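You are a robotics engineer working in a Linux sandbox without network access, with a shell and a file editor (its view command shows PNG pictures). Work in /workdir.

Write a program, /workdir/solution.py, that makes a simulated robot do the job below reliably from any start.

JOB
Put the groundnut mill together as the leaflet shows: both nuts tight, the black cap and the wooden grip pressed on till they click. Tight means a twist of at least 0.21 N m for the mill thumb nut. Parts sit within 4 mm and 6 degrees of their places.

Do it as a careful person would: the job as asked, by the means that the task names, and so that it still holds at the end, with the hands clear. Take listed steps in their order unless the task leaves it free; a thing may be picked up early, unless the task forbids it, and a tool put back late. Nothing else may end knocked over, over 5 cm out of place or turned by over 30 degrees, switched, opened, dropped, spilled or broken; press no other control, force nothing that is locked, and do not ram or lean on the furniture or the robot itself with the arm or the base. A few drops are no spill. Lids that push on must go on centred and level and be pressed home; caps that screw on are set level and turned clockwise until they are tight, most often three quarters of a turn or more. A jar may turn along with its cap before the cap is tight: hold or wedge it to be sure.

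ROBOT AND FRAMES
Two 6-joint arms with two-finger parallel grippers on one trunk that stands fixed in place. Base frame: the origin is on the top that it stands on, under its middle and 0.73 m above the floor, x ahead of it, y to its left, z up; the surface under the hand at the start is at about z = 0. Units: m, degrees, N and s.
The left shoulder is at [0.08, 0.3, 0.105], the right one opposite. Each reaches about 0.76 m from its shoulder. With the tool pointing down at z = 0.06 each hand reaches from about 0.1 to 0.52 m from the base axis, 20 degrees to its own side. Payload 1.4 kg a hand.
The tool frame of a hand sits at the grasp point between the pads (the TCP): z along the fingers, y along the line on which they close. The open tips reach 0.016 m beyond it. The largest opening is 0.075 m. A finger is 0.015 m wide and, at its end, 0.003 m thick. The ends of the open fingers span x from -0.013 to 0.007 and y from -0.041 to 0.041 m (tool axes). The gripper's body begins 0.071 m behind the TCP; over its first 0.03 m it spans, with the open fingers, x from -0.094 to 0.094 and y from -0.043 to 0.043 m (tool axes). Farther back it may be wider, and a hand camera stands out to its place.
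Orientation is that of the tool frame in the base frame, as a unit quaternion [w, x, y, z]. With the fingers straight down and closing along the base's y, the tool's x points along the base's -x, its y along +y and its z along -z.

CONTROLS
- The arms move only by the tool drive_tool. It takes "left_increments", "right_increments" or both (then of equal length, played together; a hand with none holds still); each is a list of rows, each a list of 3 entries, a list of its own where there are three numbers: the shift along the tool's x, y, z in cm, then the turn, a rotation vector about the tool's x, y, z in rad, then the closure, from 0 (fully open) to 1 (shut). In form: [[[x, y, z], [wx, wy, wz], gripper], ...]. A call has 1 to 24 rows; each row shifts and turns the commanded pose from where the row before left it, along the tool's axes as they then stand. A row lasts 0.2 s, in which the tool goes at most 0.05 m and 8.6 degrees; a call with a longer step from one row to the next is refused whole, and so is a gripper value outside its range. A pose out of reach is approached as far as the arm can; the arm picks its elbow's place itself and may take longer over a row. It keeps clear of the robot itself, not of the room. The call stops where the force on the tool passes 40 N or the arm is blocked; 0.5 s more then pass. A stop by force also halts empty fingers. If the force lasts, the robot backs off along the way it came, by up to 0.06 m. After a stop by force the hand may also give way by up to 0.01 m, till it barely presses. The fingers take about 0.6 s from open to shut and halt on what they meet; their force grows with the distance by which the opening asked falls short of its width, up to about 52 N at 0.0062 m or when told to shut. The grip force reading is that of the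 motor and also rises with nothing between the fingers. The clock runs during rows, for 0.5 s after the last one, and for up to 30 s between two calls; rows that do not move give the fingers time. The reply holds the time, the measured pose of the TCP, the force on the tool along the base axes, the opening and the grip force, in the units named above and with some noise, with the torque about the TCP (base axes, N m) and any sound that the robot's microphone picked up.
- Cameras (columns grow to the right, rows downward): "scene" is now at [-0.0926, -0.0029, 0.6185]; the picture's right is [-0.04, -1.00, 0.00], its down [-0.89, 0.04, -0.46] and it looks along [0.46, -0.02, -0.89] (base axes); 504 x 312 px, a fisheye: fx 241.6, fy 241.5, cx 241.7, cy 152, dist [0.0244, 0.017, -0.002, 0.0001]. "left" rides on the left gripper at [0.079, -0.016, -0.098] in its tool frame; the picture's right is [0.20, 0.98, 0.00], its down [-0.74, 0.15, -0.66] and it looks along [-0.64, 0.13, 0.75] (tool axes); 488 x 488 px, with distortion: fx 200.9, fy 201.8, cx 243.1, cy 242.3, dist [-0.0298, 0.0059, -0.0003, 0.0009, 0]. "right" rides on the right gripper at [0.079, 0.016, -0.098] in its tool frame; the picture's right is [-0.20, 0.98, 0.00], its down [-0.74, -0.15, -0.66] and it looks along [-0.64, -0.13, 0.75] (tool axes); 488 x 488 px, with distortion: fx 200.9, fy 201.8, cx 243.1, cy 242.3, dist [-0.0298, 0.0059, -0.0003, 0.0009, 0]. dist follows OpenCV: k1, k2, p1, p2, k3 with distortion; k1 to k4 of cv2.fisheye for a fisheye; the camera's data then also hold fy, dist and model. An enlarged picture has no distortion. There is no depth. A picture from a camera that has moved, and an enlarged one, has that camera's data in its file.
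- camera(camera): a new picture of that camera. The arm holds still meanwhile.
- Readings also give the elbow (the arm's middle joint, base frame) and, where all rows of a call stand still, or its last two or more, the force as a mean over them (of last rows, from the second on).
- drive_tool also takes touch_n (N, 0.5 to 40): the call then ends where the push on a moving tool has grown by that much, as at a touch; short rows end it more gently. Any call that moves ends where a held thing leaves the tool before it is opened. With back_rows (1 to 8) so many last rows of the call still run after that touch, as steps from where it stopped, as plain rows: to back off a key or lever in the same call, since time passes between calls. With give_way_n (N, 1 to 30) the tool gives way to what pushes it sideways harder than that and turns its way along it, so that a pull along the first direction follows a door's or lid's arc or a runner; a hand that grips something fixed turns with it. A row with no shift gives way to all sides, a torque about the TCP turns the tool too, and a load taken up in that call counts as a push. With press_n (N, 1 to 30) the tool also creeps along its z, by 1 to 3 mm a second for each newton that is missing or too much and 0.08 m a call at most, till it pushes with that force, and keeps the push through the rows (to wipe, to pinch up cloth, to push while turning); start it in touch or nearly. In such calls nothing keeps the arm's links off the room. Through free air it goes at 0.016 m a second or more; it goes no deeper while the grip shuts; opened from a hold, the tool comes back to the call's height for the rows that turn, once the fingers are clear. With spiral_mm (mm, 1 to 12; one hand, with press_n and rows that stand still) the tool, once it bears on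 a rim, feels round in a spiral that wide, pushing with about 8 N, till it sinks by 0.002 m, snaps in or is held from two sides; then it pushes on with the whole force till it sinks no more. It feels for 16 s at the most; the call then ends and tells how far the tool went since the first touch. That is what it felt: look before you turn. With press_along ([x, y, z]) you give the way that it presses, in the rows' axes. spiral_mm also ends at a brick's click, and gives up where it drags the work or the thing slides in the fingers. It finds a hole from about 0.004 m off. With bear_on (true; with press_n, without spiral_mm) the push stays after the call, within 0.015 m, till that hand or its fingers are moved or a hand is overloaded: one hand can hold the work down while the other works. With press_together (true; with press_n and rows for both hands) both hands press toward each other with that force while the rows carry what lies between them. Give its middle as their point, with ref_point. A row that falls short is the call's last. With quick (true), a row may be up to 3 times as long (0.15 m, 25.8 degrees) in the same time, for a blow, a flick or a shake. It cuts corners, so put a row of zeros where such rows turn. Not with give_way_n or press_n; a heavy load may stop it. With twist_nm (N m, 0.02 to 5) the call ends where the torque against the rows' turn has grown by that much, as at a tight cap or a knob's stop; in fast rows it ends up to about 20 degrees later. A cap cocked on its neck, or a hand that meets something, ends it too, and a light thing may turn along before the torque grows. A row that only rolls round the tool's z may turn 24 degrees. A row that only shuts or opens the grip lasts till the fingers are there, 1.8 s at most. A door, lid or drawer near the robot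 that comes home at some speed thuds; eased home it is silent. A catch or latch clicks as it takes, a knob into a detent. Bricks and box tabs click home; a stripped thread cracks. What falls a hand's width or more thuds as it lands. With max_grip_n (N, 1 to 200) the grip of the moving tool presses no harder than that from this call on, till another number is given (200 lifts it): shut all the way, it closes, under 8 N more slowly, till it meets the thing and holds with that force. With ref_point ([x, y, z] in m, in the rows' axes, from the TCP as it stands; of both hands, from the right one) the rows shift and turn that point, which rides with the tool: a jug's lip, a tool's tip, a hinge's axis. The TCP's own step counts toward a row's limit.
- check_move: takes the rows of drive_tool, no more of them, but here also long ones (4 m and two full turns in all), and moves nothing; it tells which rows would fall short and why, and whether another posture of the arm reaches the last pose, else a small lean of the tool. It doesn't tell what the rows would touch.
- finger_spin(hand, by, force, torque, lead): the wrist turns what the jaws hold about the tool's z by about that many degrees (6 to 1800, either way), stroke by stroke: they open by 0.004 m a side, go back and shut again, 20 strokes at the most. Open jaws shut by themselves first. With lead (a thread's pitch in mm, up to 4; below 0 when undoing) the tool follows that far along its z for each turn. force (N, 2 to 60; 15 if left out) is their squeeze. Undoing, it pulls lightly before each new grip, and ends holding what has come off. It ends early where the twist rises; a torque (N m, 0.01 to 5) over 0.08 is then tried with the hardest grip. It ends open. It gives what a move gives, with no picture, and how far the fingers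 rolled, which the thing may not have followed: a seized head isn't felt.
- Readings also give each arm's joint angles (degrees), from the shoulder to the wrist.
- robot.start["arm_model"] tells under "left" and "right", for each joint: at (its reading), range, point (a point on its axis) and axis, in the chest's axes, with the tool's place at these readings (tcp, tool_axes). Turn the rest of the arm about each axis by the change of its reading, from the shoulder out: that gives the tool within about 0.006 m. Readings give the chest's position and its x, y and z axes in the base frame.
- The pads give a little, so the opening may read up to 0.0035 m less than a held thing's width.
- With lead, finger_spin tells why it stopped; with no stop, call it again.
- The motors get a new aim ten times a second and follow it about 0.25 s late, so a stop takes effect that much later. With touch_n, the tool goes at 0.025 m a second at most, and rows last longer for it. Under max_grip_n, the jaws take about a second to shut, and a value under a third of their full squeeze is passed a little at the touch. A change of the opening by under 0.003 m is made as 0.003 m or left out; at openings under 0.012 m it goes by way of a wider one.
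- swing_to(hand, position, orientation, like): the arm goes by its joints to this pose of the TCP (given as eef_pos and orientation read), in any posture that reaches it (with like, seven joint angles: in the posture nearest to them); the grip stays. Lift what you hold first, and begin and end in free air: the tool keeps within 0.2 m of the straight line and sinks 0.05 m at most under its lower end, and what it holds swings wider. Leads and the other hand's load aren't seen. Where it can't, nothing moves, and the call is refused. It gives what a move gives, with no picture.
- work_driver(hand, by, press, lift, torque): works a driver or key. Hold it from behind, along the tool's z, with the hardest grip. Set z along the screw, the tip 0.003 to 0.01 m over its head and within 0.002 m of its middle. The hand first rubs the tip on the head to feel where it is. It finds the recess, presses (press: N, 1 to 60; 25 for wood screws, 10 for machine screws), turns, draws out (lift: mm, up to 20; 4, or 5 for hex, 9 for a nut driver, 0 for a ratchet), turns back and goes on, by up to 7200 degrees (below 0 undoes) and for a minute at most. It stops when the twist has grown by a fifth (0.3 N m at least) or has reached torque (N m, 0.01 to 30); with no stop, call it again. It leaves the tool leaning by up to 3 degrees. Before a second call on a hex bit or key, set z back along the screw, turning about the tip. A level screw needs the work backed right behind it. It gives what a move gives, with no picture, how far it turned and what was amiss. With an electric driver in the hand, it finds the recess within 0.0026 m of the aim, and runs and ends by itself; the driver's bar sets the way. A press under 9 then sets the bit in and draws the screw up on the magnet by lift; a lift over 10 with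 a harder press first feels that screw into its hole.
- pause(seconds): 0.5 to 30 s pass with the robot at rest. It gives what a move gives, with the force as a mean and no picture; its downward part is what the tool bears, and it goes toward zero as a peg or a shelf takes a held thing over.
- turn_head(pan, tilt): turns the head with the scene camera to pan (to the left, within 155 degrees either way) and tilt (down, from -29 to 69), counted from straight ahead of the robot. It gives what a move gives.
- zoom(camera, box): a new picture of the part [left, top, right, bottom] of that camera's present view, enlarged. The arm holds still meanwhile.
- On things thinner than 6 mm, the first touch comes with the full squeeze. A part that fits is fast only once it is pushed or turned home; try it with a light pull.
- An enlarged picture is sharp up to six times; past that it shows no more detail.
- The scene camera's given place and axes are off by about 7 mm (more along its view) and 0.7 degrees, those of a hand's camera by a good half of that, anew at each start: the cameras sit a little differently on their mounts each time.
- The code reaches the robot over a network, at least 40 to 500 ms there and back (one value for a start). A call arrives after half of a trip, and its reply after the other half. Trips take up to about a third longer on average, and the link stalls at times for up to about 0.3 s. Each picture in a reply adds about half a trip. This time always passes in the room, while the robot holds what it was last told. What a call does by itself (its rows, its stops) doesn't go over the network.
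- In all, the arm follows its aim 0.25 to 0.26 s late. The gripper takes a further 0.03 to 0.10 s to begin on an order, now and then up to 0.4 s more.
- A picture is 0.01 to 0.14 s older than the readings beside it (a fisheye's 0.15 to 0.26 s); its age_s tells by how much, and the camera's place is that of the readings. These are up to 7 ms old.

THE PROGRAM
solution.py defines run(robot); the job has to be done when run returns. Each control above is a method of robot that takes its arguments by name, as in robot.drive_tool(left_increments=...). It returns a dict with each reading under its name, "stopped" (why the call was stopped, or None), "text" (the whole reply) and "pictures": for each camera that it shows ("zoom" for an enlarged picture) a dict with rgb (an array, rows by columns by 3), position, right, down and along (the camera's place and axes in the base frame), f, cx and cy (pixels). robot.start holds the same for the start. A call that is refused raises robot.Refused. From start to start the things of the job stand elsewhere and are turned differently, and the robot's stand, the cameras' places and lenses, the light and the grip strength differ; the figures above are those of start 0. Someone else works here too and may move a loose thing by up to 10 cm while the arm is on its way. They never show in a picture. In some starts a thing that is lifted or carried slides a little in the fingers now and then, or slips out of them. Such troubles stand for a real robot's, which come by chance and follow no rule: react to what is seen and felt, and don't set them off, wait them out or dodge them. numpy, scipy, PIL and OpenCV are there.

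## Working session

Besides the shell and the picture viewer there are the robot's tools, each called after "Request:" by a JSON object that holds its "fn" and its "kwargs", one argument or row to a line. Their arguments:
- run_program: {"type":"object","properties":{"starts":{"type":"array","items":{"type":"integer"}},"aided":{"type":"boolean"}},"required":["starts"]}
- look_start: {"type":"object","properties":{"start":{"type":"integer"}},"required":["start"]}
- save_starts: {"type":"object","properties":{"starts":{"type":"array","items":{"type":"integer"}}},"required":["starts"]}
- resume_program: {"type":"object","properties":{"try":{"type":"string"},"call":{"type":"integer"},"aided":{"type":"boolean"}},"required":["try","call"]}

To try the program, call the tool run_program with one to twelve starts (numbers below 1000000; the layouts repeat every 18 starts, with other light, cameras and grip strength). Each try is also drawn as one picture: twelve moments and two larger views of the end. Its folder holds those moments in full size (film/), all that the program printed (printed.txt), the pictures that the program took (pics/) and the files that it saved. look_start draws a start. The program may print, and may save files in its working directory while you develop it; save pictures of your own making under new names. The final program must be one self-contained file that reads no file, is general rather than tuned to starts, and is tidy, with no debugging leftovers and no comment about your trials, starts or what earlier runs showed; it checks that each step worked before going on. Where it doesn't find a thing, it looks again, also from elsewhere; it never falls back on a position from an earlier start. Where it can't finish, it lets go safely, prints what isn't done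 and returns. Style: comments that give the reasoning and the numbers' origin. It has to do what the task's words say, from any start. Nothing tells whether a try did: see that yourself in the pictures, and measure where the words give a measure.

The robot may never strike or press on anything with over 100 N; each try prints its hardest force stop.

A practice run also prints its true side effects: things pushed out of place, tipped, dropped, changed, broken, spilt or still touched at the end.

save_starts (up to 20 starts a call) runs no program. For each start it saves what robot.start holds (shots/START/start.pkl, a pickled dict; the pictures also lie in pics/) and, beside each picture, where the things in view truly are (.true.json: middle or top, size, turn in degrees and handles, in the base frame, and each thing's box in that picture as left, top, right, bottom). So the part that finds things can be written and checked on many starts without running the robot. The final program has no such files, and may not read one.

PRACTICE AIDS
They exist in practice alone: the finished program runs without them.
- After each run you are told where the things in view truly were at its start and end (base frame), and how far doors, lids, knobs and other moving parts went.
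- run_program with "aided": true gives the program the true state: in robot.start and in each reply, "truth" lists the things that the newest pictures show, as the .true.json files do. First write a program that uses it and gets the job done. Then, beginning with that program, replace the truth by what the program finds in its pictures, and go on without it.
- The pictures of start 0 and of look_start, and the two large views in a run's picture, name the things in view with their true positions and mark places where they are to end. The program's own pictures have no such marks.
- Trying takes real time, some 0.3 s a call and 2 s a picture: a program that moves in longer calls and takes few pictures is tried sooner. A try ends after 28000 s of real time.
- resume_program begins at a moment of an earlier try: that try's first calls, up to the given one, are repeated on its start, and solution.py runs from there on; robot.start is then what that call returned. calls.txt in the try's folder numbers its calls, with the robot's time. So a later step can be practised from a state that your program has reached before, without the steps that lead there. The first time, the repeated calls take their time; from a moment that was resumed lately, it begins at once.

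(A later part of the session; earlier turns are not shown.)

```bash
cd /workdir/dev; cat p8_table.py; cat harness.py
```

```text
# ----------------------------------------------------------------------------
# What is where, and the moves that every step shares.
# ----------------------------------------------------------------------------
class Seat:
    """A part's place in the stand's frame (mm). On its way down the part passes `gates`:
    heights at which it meets a peg, each with the points of the part that must be on
    target there. It is let go `drop` above its place."""

    def __init__(self, name, height, gates, x=0, yaw=0, drop=2):
        self.name, self.height, self.release = name, height * MM, (height + drop) * MM
        self.gates = [(z * MM, np.array(mouths) * MM) for z, mouths in gates]
        self.top = self.gates[0][0] if name != "hopper" else TIP * MM  # above this it is clear of the mill
        self.place = upright((x * MM, 0, height * MM), yaw * DEG)


BOSS, STUD, TIP = 62, 178, 217  # the heights of the boss, the studs and the seated spindle
BORE = [(0, 0, 0)]
# In the leaflet's order. The stand's x points to the left; the leaflet has the crank to the right.
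# The hand does not fit down between the posts, so burrs and worm slide the last of their way.
SEATS = [Seat("bowl", 30, [(BOSS, BORE)]),
         Seat("spindle", 30, [(BOSS, BORE)]),
         Seat("lower burr", 62, [(TIP, BORE)], drop=70),
         Seat("upper burr", 77, [(TIP, BORE)], drop=55),
         Seat("worm", 98, [(TIP, BORE)], drop=34),
         Seat("hopper", 94, [(STUD - 26, [(-POST, 0, 26), (POST, 0, 26)])]),
         Seat("bridge", 146, [(TIP, BORE), (STUD, [(-POST, 0, 0), (POST, 0, 0)])]),
         Seat("nut", 160, [(STUD, BORE)], x=POST, drop=8),
         Seat("nut", 160, [(STUD, BORE)], x=-POST, drop=8),
         Seat("collar", 160, [(TIP, BORE)]),
         Seat("crank", 190, [(TIP, BORE)], yaw=180),
         Seat("cap", 204.5, [(TIP, BORE)]),
         Seat("grip", 204.5, [(231, BORE)], x=-PIN)]
SPINDLE, CRANK, CAP, GRIP = 1, 10, 11, 12
DROOPING = SEATS[CRANK].place @ pose((0, 0, 0.9 * MM), spins(1, 2.6 * DEG))  # the crank in its play, under the cap

PARK = np.array([0, 130, 75, 40, 0, 0]) * DEG  # folded up and back, out of the head's view
BENCH = np.array([0.04, -0.45]), np.array([0.68, 0.62])  # all of the table that the arms reach
STAND_SKIN = skin_of(STAND, 4 * MM)


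def tucking(arm):
    """The way from the parking pose to one in which the arm has turned its shoulder to the
    back. That makes room for the other hand at its foot. It turns inwards, standing tall, but with the
    wrist 0.1 m off the shoulder's axis: any nearer, and that joint's friction reads as a great force."""
    back = -170 * np.sign(arm.linkage.base[1])
    return [PARK] + list(np.array([[0, 100, 44, -50, 0, 0], [back, 100, 44, -50, 0, 0], [back, 92, 30, -35, 0, 0]]) * DEG)


def is_tucked(arm):
    return abs(arm.q[0]) > 150 * DEG


def is_parked(arm):
    return is_tucked(arm) or np.abs(arm.q - PARK).max() < 4 * DEG


def at_foot(arm, part):
    return length((part.middle - arm.linkage.base)[:2]) < 0.15


class Part:
    def __init__(self, name, T):
        self.name, self.kind, self.T = name, KINDS[name], T
        self.reach = None  # how well a hand will get at it when its turn comes, once that is known
        self.staged = 0  # how often it has been set down on the table
        self.fall = 0.0  # how far above its seat it left the fingers
        self.doubted = False  # whether a hand's camera has tried the other ways in which it might lie

    @property
    def middle(self):
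        return carry(self.T, self.kind.middle)

    @property
    def toppled(self):
        return abs(self.T[2, 2] - rests_of(self.name)[0][2, 2]) > 0.2

    @property
    def is_low(self):
        """Whether it is a small part that has fallen over."""
        return self.toppled and self.T[2, 2] < 0.9 and self.name != "hopper"

    def is_like(self, other):
        """Whether both are of a kind and lie in the same way on the same spot."""
        return (self.kind is other.kind and length(self.middle - other.middle) < 0.012
                and angle_between(self.T[:3, 2], other.T[:3, 2]) < 20 * DEG)


class Hold:
    """A part in a hand. T is the part's pose in tool axes as last seen, `gripped` that
    which it had when the fingers closed or when it had last clearly slid."""

    def __init__(self, arm, part, grasp, T):
        self.arm, self.part, self.grasp, self.T, self.gripped = arm, part, grasp, T, T
        self.threaded = False  # whether it is on its peg

    @property
    def pose(self):
        return self.arm.tool @ self.T

    @property
    def empty(self):
        """The pads give, so a held part reads about 1.5 mm narrower than it is."""
        return abs(self.arm.opening + 1.5 * MM - self.grasp.width) > 4.5 * MM

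    def as_on_table(self):
        """The grasp that it will have once it rests on the table."""
        swung = length(turn_of(self.T @ self.grasp.tool)) > 15 * DEG
        return self.grasp.as_held(inverse(self.grasp.tool) if swung else self.T)

    def tool_for(self, goal):
        return goal @ inverse(self.T)

    def point(self, of_part=(0, 0, 0)):
        return carry(self.T, of_part)


def on_table(name, T):
    """The pose T, raised or lowered until the part just touches the table."""
    return shifted(T, -carry(T, KINDS[name].skin)[:, 2].min() * UP)


def settled(name, T):
    """The pose into which a part tips when it is let go at T."""
    tip = min((np.arccos(rest[2, 2]) - angle_between(T[:3, 2], UP) for rest in rests_of(name)), key=abs)
    return on_table(name, turned_about(T, tip * unit(np.cross(UP, T[:3, 2])), carry(T, KINDS[name].middle)))


@functools.cache
def rests_of(name):
    """The poses in which a part may rest on the table, the usual one first. They are tilts,
    and for the hopper, which rolls on its cone until an ear touches, spins too."""
    tilts = {"spindle": (0, 90), "upper burr": (0, 90, 180), "worm": (0, 90), "collar": (0, 90), "cap": (0, 90, 180),
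             "nut": (0, 90, 45, 180), "grip": (86.7, 0)}.get(name, (0,))
    turns = [spins(1, tilt * DEG) for tilt in tilts]
    if name == "hopper":
        turns += [spins(0, 49.2 * DEG) @ spins(2, spin * DEG) for spin in (0, -10, 10, -20, 20, -30, 30)]
    return [on_table(name, pose(axes=R)) for R in turns]


class Table:
    def __init__(self, robot):
        self.robot, self.sounds = robot, []
        self.arms = [Arm(robot, "left", self.sounds), Arm(robot, "right", self.sounds)]
        self.stand = self.head = self.left_edge = self.hold = None
        self.loose, self.fitted, self.clutter = [], [], np.zeros((0, 3))
        self.lost = []  # parts as they were thought to be when they turned out not to be there
        self.fixtures = None  # the clutter as it was at first
        self.daring = 0.0  # added to every merit while nothing can be planned with the usual margins
        self.blind = 0  # how many times running a hand's camera has not made out the stand

    def parts(self, but=()):
        """The parts at rest."""
        return [p for p in self.fitted + self.loose if p not in but and not (self.hold and p is self.hold.part)]

    def scene(self, *but):
        """Everything at rest with a known shape and place."""
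        return [(STAND, self.stand)] + [(p.kind.solids, p.T) for p in self.parts(but)]

    def load(self):
        """The held part as a scene."""
        return [(self.hold.part.kind.solids, self.hold.pose)] if self.hold else []

    def named(self, name):
        return [p for p in self.loose if p.name == name]

    def other(self, arm):
        return self.arms[arm is self.arms[0]]

    def space(self, arm, but=(), more=()):
        """What is in an arm's way, less some parts (the first being the one it is to take) and with some more."""
        other = self.other(arm)
        rest = tucking(other)[-1] if is_tucked(other) or but and at_foot(other, but[0]) else PARK
        # The wall is 85 mm beyond the table's edge. A rail stands out 60 mm from it, 0.3 m up.
        rail = [(x, self.left_edge + 0.018, z) for x in np.arange(-0.4, 0.7, 0.01) for z in (0.28, 0.3, 0.32)]
        return Space(np.vstack([carry(self.stand, STAND_SKIN), self.clutter, rail]
                               + [carry(p.T, p.kind.skin) for p in self.parts(but) + list(more)]),
                     self.left_edge + 0.08, robot_rods(other.linkage, rest), self.daring)

    # ---- looking with the head

    def head_zoom(self, box):
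        reply = self.robot.zoom(camera="scene", box=box)
        self.arms[0].listen(reply)
        return reply["pictures"]["zoom"]

    def second_eye(self, arm):
        """The head's view of the mill and the held part, set right by the stand. It tells
        what a hand's camera shows worst: how far things are along its line of sight."""
        points = [carry(self.stand, hull_of(STAND[2:])), carry(self.stand, [[0, 0, 0.26]])]
        view = View(self.head_zoom(self.head.box_around(np.vstack(points))), self.head.eye)
        T, support = locate(view, STAND, self.stand, self.scene()[1:] + self.load() + [arm.hand()],
                            (1.5 * MM, 0.1 * DEG), 6 * MM)
        if support > 0.35:
            view.eye = self.stand @ inverse(T) @ view.eye
        return view

    def head_view(self):
        """The head's view of the whole table."""
        pixels = self.head.project(grid(*BENCH, 0.1))
        low = np.maximum(pixels.min(0), 0)
        high = np.minimum(pixels.max(0) + 10, [self.head.width, self.head.height])
        side = 134  # enlarged nearly four times, a pixel is under a millimetre
        lefts, tops = (np.linspace(a, b - side, int(np.ceil((b - a - 8) / (side - 8)))).astype(int).tolist()
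                       for a, b in zip(low, high))
        return View(stitched([self.head_zoom([x, y, x + side, y + side]) for x in lefts for y in tops]), self.head.eye)

    def find_stand(self, view):
        """Finds the stand, and corrects the head camera so that it stands level on z = 0."""
        if self.stand is None:  # in dim light its wood looks as red as its plate, which then tells little of its turn
            starts = [(T, 0.015, 90) for _, T in search(view, Colours(view), KINDS["plate"], np.eye(4), *BENCH, [])[:3]]
        else:  # where it was, and else as far round about as someone may have moved it
            starts = [(shifted(self.stand, by), 0.04, 12) for by in sorted(grid([-0.07] * 2, [0.07] * 2, 0.07), key=length)]
        solids = STAND + [Placed(p.kind.solids, inverse(self.stand) @ p.T) for p in self.fitted]
        fits, good = [(None, 0.0)], 0.55 if self.stand is None else 0.42  # bare, its support is 0.64 or more
        for rough, reach, span in starts:
            slid = sorted((slide_to_edges(view, solids, turned_about(rough, UP * a * DEG, rough[:3, 3]), [], reach)
                           for a in range(-span, span + 1, 2)), key=lambda start: -start[1])
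            fits += [fit([view], solids, T, [], (reach, [0.7 * DEG, 0.7 * DEG, 10 * DEG]), upright(rough[:3, 3], yaw_of(T)))
                     for T, _ in slid[:3]]
            T, support = max(fits, key=lambda f: f[1])
            if support > good:
                break
        if len(fits) == 1 or support < good - 0.07:
            raise Trouble("the stand does not show")
        level = upright([*T[:2, 3], 0], np.pi / 2 + wrap(yaw_of(T) - np.pi / 2, np.pi))
        if self.stand is None:
            view.eye = self.head.eye = upright(level[:3, 3], yaw_of(T)) @ inverse(T) @ view.eye
        elif np.abs(carry(level, hull_of(STAND)) - carry(self.stand, hull_of(STAND))).max() < 8 * MM:
            return
        for part in self.fitted:
            part.T = level @ inverse(self.stand) @ part.T
        self.stand = level
        for arm in self.arms:
            arm.at_mill = None

    def survey(self):
        """Parks the arms and finds the parts still to be fitted, and all else that is in the way."""
        for arm in self.arms:
            self.park(arm)
        view = self.head_view()
        self.find_stand(view)
        colours = Colours(view)
        self.forget(*[p for p in self.parts(self.fitted) if self.has_gone(view, colours, p)])
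        self.identify(view, colours, *BENCH)
        self.map_clutter(view, colours)
        if self.fixtures is None:
            self.fixtures = cKDTree(self.clutter)

    def forget(self, *parts):
        self.loose, self.lost = [p for p in self.loose if p not in parts], self.lost + list(parts)

    def has_gone(self, view, colours, part):
        """Whether bare table shows where the part was. The slim spindle goes with its holder."""
        if part.name == "spindle" and part.T[2, 2] > 0.9:
            return all(self.has_gone(view, colours, holder) for holder in self.named("holder"))
        pixels = view.project(carry(part.T, part.kind.core))
        return view.pick(colours.table & ~colours.blank, pixels, False).mean() > 0.3

    def missing(self, name):
        wanted = 1 if name == "holder" else sum(seat.name == name for seat in SEATS[len(self.fitted):])
        return wanted - len(self.named(name))

    def identify(self, view, colours, low, high, hidden=()):
        """Looks for the missing parts between two corners on the table. Large and brightly
        coloured things come first: they then explain their share of the picture."""
        for name in ("holder", "bowl", "hopper", "crank", "bridge", "nut", "grip", "upper burr",
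                     "lower burr", "collar", "worm", "cap", "spindle"):
            count, found = self.missing(name), []
            # Nothing lies toppled before the work begins. The standing spindle goes with its holder.
            for rest in rests_of(name)[name == "spindle":1 if self.fixtures is None else None] * (count > 0):
                found += [(score, Part(name, T)) for score, T in
                          search(view, colours, KINDS[name], rest, low, high, self.scene() + list(hidden), count)]
            for holder in self.named("holder") * (name == "spindle" and count > 0):
                part = Part(name, shifted(holder.T, 6 * MM * UP))
                support = fit([view], part.kind.solids, part.T, self.scene() + list(hidden), (2 * MM, 1 * DEG))[1]
                found.append((1.2 if self.fixtures is None else 0.6 + 1.5 * support, part))
            for score, part in sorted(((score - self.doubt(part), part) for score, part in found), key=lambda f: -f[0]):
                if score > 0.9 and self.missing(name) > 0 and all(length(p.middle - part.middle) > 0.015 for p in self.loose):
                    self.loose.append(part)

    def doubt(self, part):
        """What speaks against a find: that it was looked for there in vain, or that it
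        is toppled, above all where something else has stood from the first."""
        doubt = 0.25 * sum(part.is_like(other) for other in self.lost)
        if part.toppled:
            doubt += 0.1 if self.fixtures.query(part.middle)[0] > 0.008 else 0.6
        return doubt

    def map_clutter(self, view, colours):
< truncated lines 292-379 >
... * np.array([1, 1, 0]))
        self.stand, self.head.eye, self.clutter = by @ self.stand, by @ self.head.eye, carry(by, self.clutter)
        self.fixtures, self.left_edge = cKDTree(self.clutter), self.left_edge + by[1, 3]
        for part in self.loose:
            part.T = by @ part.T
        for arm in sighted:
            arm.sightings = [(q, by @ T, errors) for q, T, errors in arm.sightings]
            arm.at_mill = by @ arm.at_mill[0], arm.at_mill[1]
            arm.is_at(*arm.at_mill)

    def stand_in_view(self, arm, tool):
        """The share of the stand that lies within the 100 degrees of the hand's camera."""
        return np.mean(unit(carry(inverse(tool @ arm.mount) @ self.stand, STAND_SKIN))[:, 2] > np.cos(50 * DEG))

    def get_bearings(self, arm, also=()):
        """Corrects the arm's readings by how its camera sees the stand and the parts that sit firmly on it.
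        A true fit has a support of 0.5 to 0.7, a false one about 0.3. Returns the picture, which shows `also` too."""
        # From a level hand, or one over the crank, little but the top of the mill shows.
        top = arm.tool[2, 2] > -0.6 or self.stand_in_view(arm, arm.tool) < 0.12
        firm = [p for p in self.parts(self.loose)
                if p.name in ("bowl", "hopper", "bridge") + ("nut", "collar", "crank", "cap", "grip") * bool(top)]
        mill = STAND + [Placed(p.kind.solids, inverse(self.stand) @ p.T) for p in firm]
        rest = [(p.kind.solids, p.T) for p in self.parts(firm)]
        guess, found = (arm.tool, arm.q), []
        for roll in (None, 0, -5, 5)[arm.at_mill is None:]:
            arm.is_at(*guess)
            view = arm.look(np.vstack([carry(self.stand, hull_of(mill) * (1.1 if roll is None else 1.5))]
                                      + [carry(T, hull_of(solids)) for solids, T in self.load() + list(also)]))
            for attempt in range(5):
                others, before = rest + [arm.hand()] + self.load(), arm.tool
                if roll is not None and not attempt:
                    start = turned_about(self.stand, view.eye[:3, 2] * roll * DEG, self.stand[:3, 3] + 0.08 * UP)
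                    T, support = locate(view, mill, start, others, (0.025, 5 * DEG), 0.036, wide=True)
                else:
                    T, support = locate(view, mill, self.stand, others, (6 * MM, 1.5 * DEG), 0.012,
                                        carry(inverse(self.stand), before[:3, 3]))
                arm.is_at(self.stand @ inverse(T) @ before)
                view.eye = arm.tool @ arm.mount
                if length((arm.tool - before)[:3, 3]) < 3 * MM:
                    break
            support *= min(len(visible_edges(view, mill, self.stand, others)[0]) / 100, 1)  # few edges fit anywhere
            found.append((support, arm.tool, view))
            if support > 0.52:
                break
        support, tool, view = max(found, key=lambda f: f[0])
        self.blind = self.blind + 1 if support < 0.42 else 0
        if self.blind:
            arm.is_at(*guess)
            arm.at_mill = None
            raise Trouble(f"the {arm.side} hand's camera does not make out the stand")
        arm.is_at(tool)
        arm.learn(2 * MM, 0.5 * DEG)
        arm.at_mill = arm.tool, arm.q
        return view

    def look_around(self, name):
        """Searches for a part with the hands' cameras: first where the head cannot see,
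        and near where it was last. Each look takes in a patch beyond the fingertips."""
        spots = grid(BENCH[0], (BENCH[1][0], self.left_edge), 0.025) + 0.01 * UP
        spots = spots[cKDTree(carry(self.stand, STAND_SKIN)).query(spots)[0] > 0.012]

        def in_sight(eye, points):
            return first_hit(self.scene(), eye, unit(points - eye)) > np.linalg.norm(points - eye, axis=1)
        last = [p.middle for p in self.lost if p.name == name][-1:] or [self.stand[:3, 3]]
        odds = np.exp(-np.linalg.norm((spots - last[0])[:, :2], axis=1) / 0.12)
        odds[in_sight(self.head.eye[:3, 3], spots)] *= 0.2
        looks = []
        for arm in self.arms:
            tools = spread_out(arm, (0.17, 0.24, 0.31, 0.38, 0.45), ((0.08, 0), (0.13, 5), (0.19, 15)), (-50, 0, 50))
            # Each search draws other places to look from.
            tools = tools[(arm.linkage.slack(arm.joints(tools)) > 5 * DEG) & (np.random.random(len(tools)) < 0.6)]
            for tool in tools[self.space(arm).clearance(arm, arm.joints(tools), WIDEST) > 0.02]:
                eye = carry(tool, arm.mount[:3, 3])
                seen = np.flatnonzero((unit(spots - eye) @ tool[:3, :3] @ unit([-0.6, 0, 0.8]) > np.cos(24 * DEG))
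                                      & (np.linalg.norm(spots - eye, axis=1) < 0.42))
                looks.append((arm, tool, seen[in_sight(eye, spots[seen])]))
        for _ in range(12):
            arm, tool, seen = max(looks, key=lambda look: odds[look[2]].sum())
            odds[seen] *= 0.15
            self.bring_out(arm)
            self.travel(arm, tool, WIDEST)
            view = arm.look(around(spots[seen], 0.02))
            self.identify(view, Colours(view), spots[seen].min(0) - 0.02, spots[seen].max(0) + 0.02, [arm.hand()])
            if self.named(name):
                return
        raise Trouble(f"the {name} does not show")


# ======================= development harness (not in the final file)
import pickle, time, os, sys, traceback
np.set_printoptions(linewidth=200, suppress=True, precision=2)
LOG = open('log.txt', 'w')
def log(*a):
    print(f'[{Count.n}]', *a, file=LOG, flush=True)
class Count:
    n = 0
    last = -1
    arm = None
    truth = []
NAMES = {'bowl': 'paste bowl', 'spindle': 'mill spindle', 'worm': 'feed worm', 'hopper': 'mill hopper', 'bridge': 'bridge bar', 'collar': 'spacer collar', 'crank': 'mill crank', 'nut': 'mill thumb nut', 'cap': 'spindle cap', 'grip': 'crank grip', 'lower burr': 'lower burr', 'upper burr': 'upper burr'}
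def true(name):
    return ' '.join(f"{[round(c * 1000) for c in t['centre']]} yaw {t['yaw']:.0f} tilt {t['tilt']}" for t in Count.truth if t['name'] == NAMES[name])
class Spy:
    def __init__(s, r): s.r = r; s.start = r.start; s.Refused = r.Refused
    def __getattr__(s, k):
        f = getattr(s.r, k)
        def g(**kw):
            out = f(**kw); Count.n += 1
            if out.get('truth'):
                tr = out['truth']; Count.truth = tr['things'] if isinstance(tr, dict) else tr
            if k == 'zoom' and 'heard' in out['text']: log('   zoom heard', out['text'].partition('heard:')[2].partition('\n')[0])
            if k == 'drive_tool':
                h = 'left' if 'left_increments' in kw else 'right'
                extra = [l for l in out['text'].split('\n') if not l.startswith(('stops so far', 'left_', 'right_', 'time_s', 'chest', 'head pan', 'left joints', 'right joints'))]
                log('   drive', h[0], len(kw[h + '_increments']), {a: b for a, b in kw.items() if 'incr' not in a} or '', np.array(out[h + '_eef_pos']) * 1000,
                    'F', np.round(out[h + '_wrist_force']).astype(int), 'M', np.array(out[h + '_wrist_torque']), 'o %.1f' % (out[h + '_opening'] * 1000), 'g %.0f' % out[h + '_grip_force'], (out['stopped'] or '').split(';')[0][15:], ' '.join(extra).split('stopped in row')[0][:200])
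            return out
        return g
def overlay(view, scene, others=()):
    im = view.rgb.copy()
    for i, (s, T) in enumerate(scene):
        p, a = visible_edges(view, s, T, [x for j, x in enumerate(scene) if j != i] + list(others), 7)
        for u in (view.project(p) if len(p) else []): cv2.circle(im, tuple(np.round(u * 16).astype(int)), 12, (0, 255, 0), -1, cv2.LINE_AA, 4)
    return im
DUMP = open('views.pkl', 'wb')
def report(who, view, solids, T, sup, P, others, pivot):
    m = hull_of(solids).mean(0) if pivot is None else pivot
    name = next((k for k, v in KINDS.items() if v.solids is solids), 'stand' if solids[0] is STAND[0] else 'peg')
    log('   ', who, name, 'sup %.2f' % sup, 'd', (carry(T, m) - carry(P, m)) * 1000, 'r', turn_of(T @ inverse(P)) / DEG)
    cv2.imwrite(f'f{Count.n:04d}_{who}_{name.replace(" ", "")}.jpg', overlay(view, [(solids, T)], others)[..., ::-1])
    nm = lambda s: next((k for k, v in KINDS.items() if v.solids is s), None) or ('stand' if s[0] is STAND[0] else 'spindle' if len(s) < 3 else (abs(s[1].top[0, 1]) + 0.0006) * 2)
    pickle.dump(dict(n=Count.n, who=who, name=name, png=cv2.imencode('.png', view.rgb)[1], focal=view.focal, centre=view.centre, eye=view.eye, T=T, sup=sup, P=P, arm=Count.arm,
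                     others=[(nm(s), X) for s, X in others], truth=Count.truth), DUMP); DUMP.flush()
def caller():
    who = sys._getframe(2)
    while who.f_code.co_name.startswith('<'): who = who.f_back
    return who.f_code.co_name
_fit = fit
def fit(views, solids, T, others=(), spread=(5 * MM, 3 * DEG), prior=None, reach=4 * MM, pivot=None):
    out = _fit(views, solids, T, others, spread, prior, reach, pivot)
    if caller() not in ('judged', 'find_stand', 'locate', 'get_bearings', 'rise_of', 'see_hexagon'):
        report(caller(), views[0], solids, out[0], out[1], T if prior is None else prior, others, pivot)
    return out
_locate = locate
def locate(view, solids, T, others, spread, reach, pivot=None, wide=False):
    out = _locate(view, solids, T, others, spread, reach, pivot, wide)
    report(caller(), view, solids, out[0], out[1], T, others, pivot); return out
_travel = Table.travel
def travel(s, arm, goal, gap=None):
    t = time.time(); _travel(s, arm, goal, gap); log('travel', arm.side, 'q', np.round(arm.q / DEG), 't %.1f' % (time.time() - t))
Table.travel = travel
def wrap_method(cls, name, after):
    f = getattr(cls, name)
    def g(s, *a, **k):
        out = f(s, *a, **k); after(s, out, *a); return out
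    setattr(cls, name, g)
def _obs(s, T, *a):
    p = s.hold.part
    log('  OBS', p.name, (T[:3, 3] - s.stand[:3, 3]) * 1000, 'lean', T[:2, 2] / DEG, 'yaw %.1f' % (yaw_of(T) / DEG), 'TRUE', true(p.name))
wrap_method(Fitter, 'observe', _obs)
_take = Fitter.take_hold
def take(s, part, m):
    T = m.source @ m.grasp.start; Z = m.target @ m.grasp.tool
    f = lambda T: 'head %.0f tilt %.0f' % (np.arctan2(-T[0, 1], T[1, 1]) / DEG, np.arccos(-T[2, 2]) / DEG)
    log('=== TAKE', part.name, m.arm.side, 'merit %.2f' % m.merit, 'at', part.middle * 1000, f(T), '->', f(Z), 'pt', m.grasp.point * 1000, 'twist %.0f' % (m.twist / DEG), 'skew %.0f' % (length(turn_of(inverse(m.grasp.start) @ m.grasp.tool)) / DEG), 'SEAT' if m.seat else m.target[:2, 3] * 1000); return _take(s, part, m)
Fitter.take_hold = take
wrap_method(Fitter, 'see_peg', lambda s, d, *a: log('  PEG', d * 1000, 'TRUE', true('spindle')))
wrap_method(Fitter, 'lower', lambda s, ok, goal, *a: log('  LOWERED', ok, '%.1f' % ((s.hold.pose - goal)[2, 3] / MM)))
def _rise(s, r, arm, part, *a):
    if r is None: return log('  RISE', part.name, 'ABSENT', 'TRUE', true(part.name))
    log('  RISE', part.name, '%.1f' % (r / MM), 'sup %.2f' % edge_strengths(Count.view, part.kind.solids, shifted(part.T, r * UP), s.scene(part) + [arm.hand()]).mean(), 'TRUE', true(part.name))
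    cv2.imwrite(f'f{Count.n:04d}_inspect.jpg', overlay(Count.view, [(part.kind.solids, shifted(part.T, r * UP))], s.scene(part))[..., ::-1])
wrap_method(Fitter, 'rise_of', _rise)
wrap_method(Assembler, 'see_handle', lambda s, T, arm: log('  HANDLE', (inverse(arm.tool) @ T @ [PIN * MM, 0, 0.0356, 1])[:3] / MM, turn_of(inverse(s.stand @ SEATS[CRANK].place) @ T) / DEG, true('crank')))
wrap_method(Assembler, 'see_hexagon', lambda s, o: log('  HEX %.0f' % (yaw_of(s.fitted[1].T) / DEG), true('spindle')))
wrap_method(Assembler, 'widest_swivel', lambda s, o, n: log('SWIVEL', o[0].side, len(o[1]) * 7, '%.0f' % (np.arccos(-o[1][0, 2, 2]) / DEG)))
wrap_method(Assembler, 'best_fork', lambda s, o, *a: log('FORK', o[0].side, len(o[1]), 'astray %.0f' % (s.astray / DEG), 'head %.0f tilt %.0f' % (np.arctan2(-o[1][0][0, 1], o[1][0][1, 1]) / DEG, np.arccos(-o[1][0][2, 2]) / DEG)))
wrap_method(Arm, 'learn', lambda s, o, *a: log('   learn', s.side, s.offsets / DEG, s.drift * 1000, turn_of(s.bias) / DEG))
def _surv(s, o):
    log('SURVEY', s.stand[:2, 3] * 1000, [(p.name, np.round(p.middle[:2] * 1000).astype(int).tolist()) for p in s.loose])
    log('TRUTH', [(t['name'], [round(c * 1000) for c in t['centre']], t['tilt']) for t in Count.truth])
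wrap_method(Table, 'survey', _surv)
def _head(s, v, *a):
    pickle.dump(dict(rgb=v.rgb, focal=v.focal, centre=v.centre, eye=v.eye, truth=Count.truth), open(f'head{Count.n:04d}.pkl', 'wb'))
wrap_method(Table, 'head_view', _head); wrap_method(Table, 'second_eye', _head)
wrap_method(Table, 'centre_frame', lambda s, o: log('CENTRED', s.stand[:2, 3] * 1000, [a.drift * 1000 for a in s.arms]))
_print = print
def print(*a, **k):
    if 'file' not in k and a and str(a[0]).startswith('Mishap'):
        log('TROUBLE', *a[1:], '' if isinstance(a[1], (Trouble, Mistaken)) else traceback.format_exc()); return _print(Count.n, str(a[1])[:60], end='; ')
    _print(*a, **k)
_look = Arm.look
def look(s, *a):
    Count.view = _look(s, *a); Count.arm = (s.side, s.q.copy(), s.linkage.tool(s.q), s.mount, s.opening); return Count.view
Arm.look = look
wrap_method(Arm, 'send', lambda s, o, *a: log('   sag', (s.aim - s.q) / DEG, 'q', s.q / DEG))
def pack(job):
    P = lambda p: p and (p.name, p.T)
    arms = [{k: v for k, v in a.__dict__.items() if k not in ('robot', 'linkage', 'reply', 'lens')} for a in job.arms]
    d = {k: v for k, v in job.__dict__.items() if k not in ('robot', 'arms', 'loose', 'fitted', 'hold', 'head', 'move', 'mishaps', 'lost')}
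    lens = lambda v: {k: x for k, x in v.__dict__.items() if k not in ('rgb', 'log')}
    return dict(d=d, arms=arms, links=[a.linkage.__dict__ for a in job.arms], lenses=[lens(a.lens) for a in job.arms], loose=[P(p) for p in job.loose], fitted=[P(p) for p in job.fitted], head=lens(job.head), n=Count.n)
def unpack(S, robot, cls):
    def make(c, d):
        o = c.__new__(c); o.__dict__.update(d); return o
    job = make(cls, S['d']); job.robot = robot; job.hold = None; job.sounds = []
    job.arms = [make(Arm, dict(a, robot=robot, sounds=job.sounds, linkage=make(Linkage, k), lens=make(View, l))) for a, k, l in zip(S['arms'], S['links'], S['lenses'])]
    job.loose = [Part(*p) for p in S['loose']]; job.fitted = [Part(*p) for p in S['fitted']]
    job.head = make(View, S['head'])
    job.mishaps = []
    for k, v in dict(lost=[], blind=0, daring=0.0, fixtures=cKDTree(job.clutter)).items(): job.__dict__.setdefault(k, v)
    job.sounds += ["snap"] * (len(job.fitted) > CAP)
    for a in job.arms:
        if not hasattr(a, 'offsets'):
            a.offsets = np.zeros(6); a.sightings = []; a.bias, a.drift = a.at_mill; a.at_mill = None
    Count.n = S['n']; return job
def save(job, tag):
    pickle.dump(pack(job), open(f'state_{tag}.pkl', 'wb')); log('#### saved', tag, 'cpu %.0f' % time.process_time())
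def resume(robot, path, cls):
    return unpack(pickle.load(open(path, 'rb')), robot, cls)
```

```bash
cd /workdir/dev; cat p3_models.py; cat p6_arm.py; cat ../runs/052_start108/printed.txt; echo ----; cat ../runs/052_start117/printed.txt
```

```text
# ----------------------------------------------------------------------------
# The mill's parts (mm), measured in enlarged pictures. Each stands on z = 0.
# ----------------------------------------------------------------------------
POST, PIN = 72, 94  # how far the posts and the crank's pin are from the spindle

STAND = [box(-99.5, 99.5, -64.8, 64.8, 3.5, 20.6, "wood"),
         prism(rounded(89.8, 51.3, 18.2), 20.6, 30, "red", posts=False),
         Lathe([(14.8, 30), (14.8, 60.5, 0), (13.8, 61.5), (6.9, 61.5), (5.3, 60.4), (5.3, 30, 0)], colour="red")]
for end in (-POST, POST):
    STAND += [Lathe([(9.3, 30), (7.7, 38, 0), (7.7, 120.2), (0, 120.2)], (end, 0), "red"),
              Lathe([(4.5, 120.2), (4.5, 152.5, 0), (3.95, 152.6, 0), (3.95, 177, 0), (3, 178), (0, 178)], (end, 0))]

HOLDER = [box(-40, 40, -35, 35, 0, 45, "wood")]

MODELS = {
    "bowl": [Lathe([(50.9, 0), (56.1, 33, 0), (56.4, 34), (52.8, 34), (48.3, 3.6), (18.5, 3.6), (18.5, 22.3),
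                    (16.4, 22.3), (16.4, 0)], colour="light")],
    "spindle": [Lathe([(3.5, 0, 0), (5, 1.5), (5, 160), (0, 160)]),
                Lathe([(3.5, 176, 0), (3.5, 184.3, 0), (2, 187), (0, 187)]), prism(hexagon(8.5), 160, 174.2),
                Block(np.c_[hexagon(8.5), [174.2] * 6], np.c_[hexagon(6.6), [176] * 6])],
    "lower burr": [Lathe([(27.9, 0), (27.9, 15), (5.5, 15), (5.5, 0)], colour="dark")],
    "upper burr": [Lathe([(5.5, 0), (27.9, 0), (27.9, 15), (13, 15), (13, 19), (11, 21), (5.5, 21), (5.5, 0, 0)],
                         colour="light")],
    "worm": [Lathe([(7.3, 0), (9.5, 0), (9.5, 34), (5.6, 34), (5.6, 1.7), (7.3, 0, 0)], colour="light"),
             Lathe([(9.5, 3, 0), (12.1, 5, 0), (12.1, 27, 0), (9.5, 30, 0)], colour="light", outline=False)],
    "hopper": [Lathe([(23.5, 0), (52.9, 34.1), (52.9, 46), (49.3, 46), (49.3, 34.2), (21, 0)], colour="red")],
    "bridge": [box(-62, -10, -7.1, 7.1, 0.6, 13.3, "light"), box(10, 62, -7.1, 7.1, 0.6, 13.3, "light")],
    "nut": [Lathe([(5.3, 0), (8.7, 0), (8.7, 6, 0), (14.7, 6), (14.7, 18.2, 0), (14, 19), (4, 19), (4, 1.3),
                   (5.3, 0, 0)], colour="gold")],
    "collar": [Lathe([(6.8, 0), (11, 0), (11, 30), (6.8, 30), (5.4, 28.6), (5.4, 1.4), (6.8, 0, 0)], colour="light")],
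    "crank": [Lathe([(12.3, 0), (12.3, 14.3), (4.6, 14.3), (4.6, 0, 0)], colour="red"),
              box(11, 83, -6.8, 6.8, 0.7, 10.6, "red"),
              Lathe([(0, 0), (12, 0), (12, 14.5), (0, 14.5)], (PIN, 0), "red"),
              Lathe([(4, 14.5), (4, 38.3, 0), (2.3, 41), (0, 41)], (PIN, 0))],
    "cap": [Lathe([(0, 0), (11, 0), (11, 16), (6.5, 19.7, 0), (0, 20)], colour="dark")],
    "grip": [Lathe([(0, 0), (11.2, 0, 0), (12, 1), (12, 28, 0), (14.4, 42, 0), (12.2, 54.3, 0), (8, 56, 0),
                    (0, 56)], colour="wood")],
}
for end in (-1, 1):
    MODELS["hopper"] += [Lathe([(5.2, 26), (11, 26), (11, 52), (5.2, 52), (5.2, 26.1, 0)], (end * POST, 0), "red"),
                         box(*sorted([end * 51, end * 62]), -5.4, 5.4, 35, 46, "red")]
for x, bore in ((-POST, 5.3), (0, 5.9), (POST, 5.3)):
    MODELS["bridge"].append(Lathe([(12, 0), (12, 14), (bore, 14), (bore, 0)], (x, 0), "light"))


def hand_solids(opening):
    """What of its own hand the hand camera sees, a little oversize (tool axes)."""
    solids = [box(-94, 13, -52, 52, -101, -62)]
    for s in (-1, 1):
        def section(x0, x1, thick, z):
            y = s * (opening / MM / 2 - 0.6)
            return [(x0, y, z), (x1, y, z), (x1, y + s * thick, z), (x0, y + s * min(thick, 9), z)]
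        knuckle = section(-18, 8.5, 7, -5)
        solids += [Block(section(-2, 8, 4, 17), knuckle), Block(knuckle, section(-62, 11, 28, -62))]
    return solids


class Kind:
    """A sort of part. period is the turn about its axis after which it looks the
    same (0 for a round part); shade is a grey's (cool, bright), see Colours."""

    def __init__(self, name, solids, colour, period=0.0, shade=None, bore=None):
        self.name, self.solids, self.colour = name, solids, colour
        self.period, self.shade = period, shade
        self.bore = bore and [Lathe([bore, (bore[0], bore[1] - 1, 0)])]
        hull = hull_of(solids)
        self.middle = (hull.min(0) + hull.max(0)) / 2
        self.size = float(np.max(hull.max(0) - self.middle))
        self.skin = skin_of(solids, 4 * MM)
        # Points of the main colour: a few well within the part, many on its skin, and its corners.
        painted = [s for s in solids if s.colour == colour] or solids
        skins = [(skin_of([s], self.size / 3), s.hull().mean(0)) for s in painted]
        self.core = np.vstack([skin + 3 * MM * unit(middle - skin) for skin, middle in skins])
        self.patch = skin_of(painted, self.size / 8)
        self.corners = hull_of(painted)[ConvexHull(hull_of(painted)).vertices]


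KINDS = {k.name: k for k in [
    Kind("plate", STAND[1:3], "red", np.pi), Kind("holder", HOLDER, "wood", np.pi),
    Kind("bowl", MODELS["bowl"], "light", shade=(0.11, 0.0)),
    Kind("spindle", MODELS["spindle"], "light"),
    Kind("lower burr", MODELS["lower burr"], "dark", shade=(0.2, -0.5), bore=(5.5, 15)),
    Kind("upper burr", MODELS["upper burr"], "light", shade=(0.19, 0.05), bore=(5.5, 21)),
    Kind("worm", MODELS["worm"], "light", shade=(0.17, -0.1)),
    Kind("hopper", MODELS["hopper"], "red", np.pi),
    Kind("bridge", MODELS["bridge"], "light", np.pi, shade=(0.19, 0.05)),
    Kind("nut", MODELS["nut"], "gold"),
    Kind("collar", MODELS["collar"], "light", shade=(0.09, 0.2)),
    Kind("crank", MODELS["crank"], "red", 2 * np.pi),
    Kind("cap", MODELS["cap"], "dark", shade=(0.19, -0.75)),
    Kind("grip", MODELS["grip"], "wood")]}


# ----------------------------------------------------------------------------
# Driving an arm accurately in spite of its soft, sticky joints.
# ----------------------------------------------------------------------------
WIDEST = 0.075


class Trouble(Exception):
    """A step did not work out; the message says what was seen or felt."""


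class Mistaken(Exception):
    """A part lies otherwise than was thought, which is no fault of the move."""


class Arm:
    """Poses given to and got from an Arm are true ones. Pictures supply what the motors'
    readings lack: the joints' `offsets`, and for the rest a turn (`bias`) and a shift (`drift`)."""

    # A joint follows only once its aim is this far beyond it (measured in small steps).
    PLAY = np.array([0.05, 0.1, 0.1, 0.75, 0.6, 0.7]) * DEG
    SAG = np.array([0.4, 1, 1, 2, 1.2, 1.2]) * DEG  # in free air no joint trails its aim by more
    STIFFNESS = np.array([200, 240, 190, 11, 11, 10])  # N m a radian, measured while pressing

    def __init__(self, robot, side, sounds):
        self.robot, self.side, self.sounds = robot, side, sounds
        self.linkage = Linkage(robot.start["arm_model"][side], np.array(robot.start["chest position"]))
        self.offsets, self.bias, self.drift, self.sightings = np.zeros(6), np.eye(4), np.zeros(3), []
        self.read(robot.start)
        self.aim, self.gap = self.q.copy(), WIDEST
        self.lean = np.zeros(6)  # how much of its play each joint has taken up, -1 to 1
        self.lens = View(robot.start["pictures"][side])
        self.given_mount = inverse(self.linkage.tool(self.q)) @ self.lens.eye
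        self.mount = self.given_mount
        self.at_mill = None  # the tool's true pose and the joints when the mill was last seen

    def read(self, reply):
        w, x, y, z = reply[self.side + "_orientation"]
        self.q = self.linkage.joints(pose(reply[self.side + "_eef_pos"], Rotation.from_quat([x, y, z, w]).as_matrix()))
        self.opening = reply[self.side + "_opening"]
        self.listen(reply)

    def listen(self, reply):
        heard = reply["text"].partition("heard:")[2].partition("\n")[0]
        self.sounds += heard.replace(",", " ").split()

    @property
    def tool(self):
        return self.tools(self.q)

    def tools(self, q):
        T = self.linkage.tool(q + self.offsets) @ self.bias
        T[..., :3, 3] += self.drift
        return T

    def joints(self, T):
        T = np.array(T)
        T[..., :3, 3] -= self.drift
        return self.linkage.joints(T @ inverse(self.bias)) - self.offsets

    def is_at(self, T, q=None):
        """Takes note that the tool truly is at T, with the joints as they are or at q."""
        reading = self.linkage.tool((self.q if q is None else q) + self.offsets)
        self.bias, self.drift = pose(axes=reading[:3, :3].T @ T[:3, :3]), T[:3, 3] - reading[:3, 3]

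    def learn(self, shift, angle):
        """Keeps the tool's present pose as a sighting, good to a shift and an angle, and fits
        the joints' offsets to all sightings. That carries what was seen over to other postures."""
        T = self.tool
        self.sightings = [s for s in self.sightings if np.abs(s[0] - self.q).max() > 6 * DEG]
        self.sightings.append((self.q, T, np.repeat([shift, angle], 3)))
        q, seen, errors = (np.array(column) for column in zip(*self.sightings))
        # Big joints are found up to a degree off, the wrist's up to 6; the arm's foot some millimetres.
        likely = np.r_[np.array([0.7, 0.7, 0.7, 3, 3, 4]) * DEG, [6 * MM] * 3]

        def misses(x):
            tools = self.linkage.tool(q + x[:6])
            turns = Rotation.from_matrix(seen[:, :3, :3] @ tools[:, :3, :3].transpose(0, 2, 1)).as_rotvec()
            return np.r_[(np.c_[(seen - tools)[:, :3, 3] - x[6:], turns] / errors).ravel(), x / likely]
        self.offsets = least_squares(misses, np.r_[self.offsets, 0, 0, 0], x_scale=likely, loss="soft_l1").x[:6]
        self.is_at(T)

    def hand(self):
        """The hand as an entry of a scene: it hides things from its camera."""
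        return hand_solids(self.opening), self.tool

    def look(self, points):
        """An enlarged picture of the given points from the hand's camera."""
        self.lens.eye = self.tool @ self.mount
        reply = self.robot.zoom(camera=self.side, box=self.lens.box_around(points))
        view = View(reply["pictures"]["zoom"])
        self.listen(reply)
        # The wrist creeps on after a move; the picture tells where it has got to.
        self.q = self.linkage.joints(view.eye @ inverse(self.given_mount))
        view.eye = self.tool @ self.mount
        return view

    def find_mount(self):
        """Places the camera on the hand by the two open fingertips, which must
        show dark against a plain ground. Their corners lie at `tips`."""
        tips = np.array([[6.5, side * (self.opening / MM / 2 + 1.3), 15.5] for side in (-1, 1)]) * MM
        view = self.look(carry(self.tool, np.vstack([tips + [0, side * 0.022, 0] for side in (-1, 1)])))
        view.eye = self.given_mount
        grey = view.rgb.mean(2)
        dark = np.argwhere(grey < 0.55 * np.median(grey))[:, ::-1]
        seen = []
        for pixel in view.project(tips):
            near = dark[np.linalg.norm(dark - pixel, axis=1) < 0.1 * view.focal[0]]
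            if len(near) < 50:
                raise Trouble(f"the {self.side} fingertips do not show")
            seen.append(near[near[:, 1] < near[:, 1].min() + 4].mean(0))
        offset = least_squares(lambda by: (view.project(tips + by * MM) - seen).ravel(), np.zeros(3)).x
        self.mount = shifted(self.given_mount, -offset * MM)

    def send(self, aims, gap=None, **how):
        """Plays joint aims as rows of drive_tool. A change of the fingers' gap comes
        first, in a row of its own. Returns why it stopped, or None."""
        gap = self.gap if gap is None else float(np.clip(gap, 0, WIDEST))
        rows, last = [], self.aim
        for aim in [self.aim] * (gap != self.gap) + list(aims):
            whole = inverse(self.linkage.tool(last)) @ self.linkage.tool(aim)
            # A row may go 50 mm and 8.6 degrees at most.
            count = int(max(length(whole[:3, 3]) / 0.044, length(turn_of(whole)) / (7.5 * DEG))) + 1
            between = np.linspace(last, aim, count + 1)
            for a, b in zip(between, between[1:]):
                step = inverse(self.linkage.tool(a)) @ self.linkage.tool(b)
                rows.append((b, [(step[:3, 3] * 100).tolist(), turn_of(step).tolist(), 1 - gap / WIDEST]))
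            last = aim
        for first in range(0, len(rows), 24):
            some, sag = rows[first:first + 24], self.aim - self.q
            reply = self.robot.drive_tool(**{self.side + "_increments": [row for _, row in some]}, **how)
            self.read(reply)
            self.gap = gap
            for aim, _ in some:
                self.lean = np.clip(self.lean + (aim - self.aim) / self.PLAY / 2, -1, 1)
                self.aim = aim
            if reply["stopped"] or "commanded pose is now the measured" in reply["text"]:
                self.aim, self.lean = self.q.copy(), np.zeros(6)
                return (reply["stopped"] or "it fell short").partition(";")[0]
            if "out of reach" in reply["text"]:
                self.aim = self.q + sag
                return "it was out of reach"
        return None

    @property
    def sag(self):
        """How far the joints' load holds them back from their aims."""
        return self.aim - self.q - self.lean * self.PLAY

    def follow(self, path, gap=None, sag=None, **how):
        """Takes the joints along a path, aiming ahead of each by its sag and its play."""
        sag = self.sag if sag is None else sag
        aims, lean = [], self.lean
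        for before, q in zip([self.q, *path], path):
            # The play is crossed gradually, or the readings' scatter would make it hunt.
            lean = np.clip(lean + (q - before) / (0.3 * DEG), -1, 1)
            aims.append(q + sag + lean * self.PLAY)
        stopped = self.send(aims + aims[-1:], gap, **how)
        if not stopped:
            self.lean = lean
        return stopped

    def through(self, poses, **how):
        path = self.joints(poses)
        if np.min(self.linkage.slack(path)) < -1 * DEG:
            raise Trouble("a move would leave the arm's reach")
        return self.follow(path, **how)

    def line(self, goal, speed=0.05, **how):
        """Moves the tool straight to a pose, at `speed` in m/s."""
        start = self.tool
        far = max(length(goal[:3, 3] - start[:3, 3]), 0.15 * length(turn_of(inverse(start) @ goal)))
        count = int(far / (0.2 * speed)) + 1
        return self.through([blend(start, goal, (n + 1) / count) for n in range(count)], **how)

    def withdraw(self, by):
        """Shifts the tool straight by a vector, as far as the arm reaches."""
        path = self.joints([shifted(self.tool, share * by) for share in np.linspace(0, 1, int(length(by) / 0.01) + 2)[1:]])
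        path = path[:np.argmin(np.r_[self.linkage.slack(path), -1] > 0)]
        return self.follow(path) if len(path) else None

    def slopes(self, point):
        """How a point of the tool (tool axes) moves with each joint, 3 x 6."""
        return np.array([carry(T, point) - carry(self.tool, point) for T in self.tools(self.q + np.eye(6) * 1e-4)]).T / 1e-4

    def nudge(self, point, by, rows=1, force=0.0, **how):
        """Shifts a point of the tool by the three big joints alone. They have hardly any play, so
        this is the exact way to go a few millimetres. `force` (N) is added to the point's downward
        push: each joint is aimed ahead by as much as its share will bend it, or the soft wrist
        would turn the push aside."""
        slopes = self.slopes(point)
        step = np.r_[np.linalg.solve(slopes[:, :3], by), 0, 0, 0] - force * slopes[2] / self.STIFFNESS
        aims = [np.clip(self.aim + step * min(n / rows, 1), self.linkage.low, self.linkage.high) for n in range(1, rows + 2)]
        return self.send(aims, **how)

    def settle(self, goal, point=(0, 0, 0), within=0.9 * MM):
        """Brings the tool to a pose, above all its `point` (tool axes)."""
        for attempt in range(4):
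            if np.abs(self.aim - self.q)[3:5].max() > 4.5 * DEG:  # some 5 N bend the wrist so; more would shove the mill
                self.send([self.q + np.clip(self.aim - self.q, -self.SAG, self.SAG)])
                raise Trouble(f"the {self.side} hand has caught on something")
            miss = carry(goal, point) - carry(self.tool, point)
            if attempt < 2 and (length(turn_of(inverse(goal) @ self.tool)) > 0.9 * DEG or length(miss) > 5 * MM):
                stopped = self.line(goal)
            elif length(miss) > within:
                stopped = self.nudge(point, miss * (1 if length(miss) > 2 * MM else 0.7))
            else:
                return
            if stopped:
                raise Trouble(f"the {self.side} hand was stopped: {stopped}")

    def set_gap(self, gap, **how):
        return self.send([], gap, **how)
Mishap: the hopper has slipped out of the fingers
Mishap: no arm can bring the hopper from where it lies
Mishap: no arm can bring the hopper from where it lies
Mishap: no arm can bring the hopper from where it lies
Mishap: no arm can bring the hopper from where it lies
Mishap: the hopper does not show
Mishap: the hopper does not show
Mishap: the hopper does not show
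Mishap: the hopper does not show
Mishap: the hopper does not show
Mishap: the hopper does not show
Mishap: the hopper does not show
Mishap: the hopper does not show
Mishap: the hopper does not show
Giving up: the hopper does not show. Not done: hopper, bridge, nut, nut, collar, crank, cap, grip
----
Mishap: the lower burr has slipped out of the fingers
Mishap: the hopper binds on its way down
Mishap: the bridge does not go on
Mishap: the bridge does not go on
Mishap: the right hand has caught on something
Mishap: the bridge does not go on
Mishap: the bridge has slipped out of the fingers
The mill is together.
```

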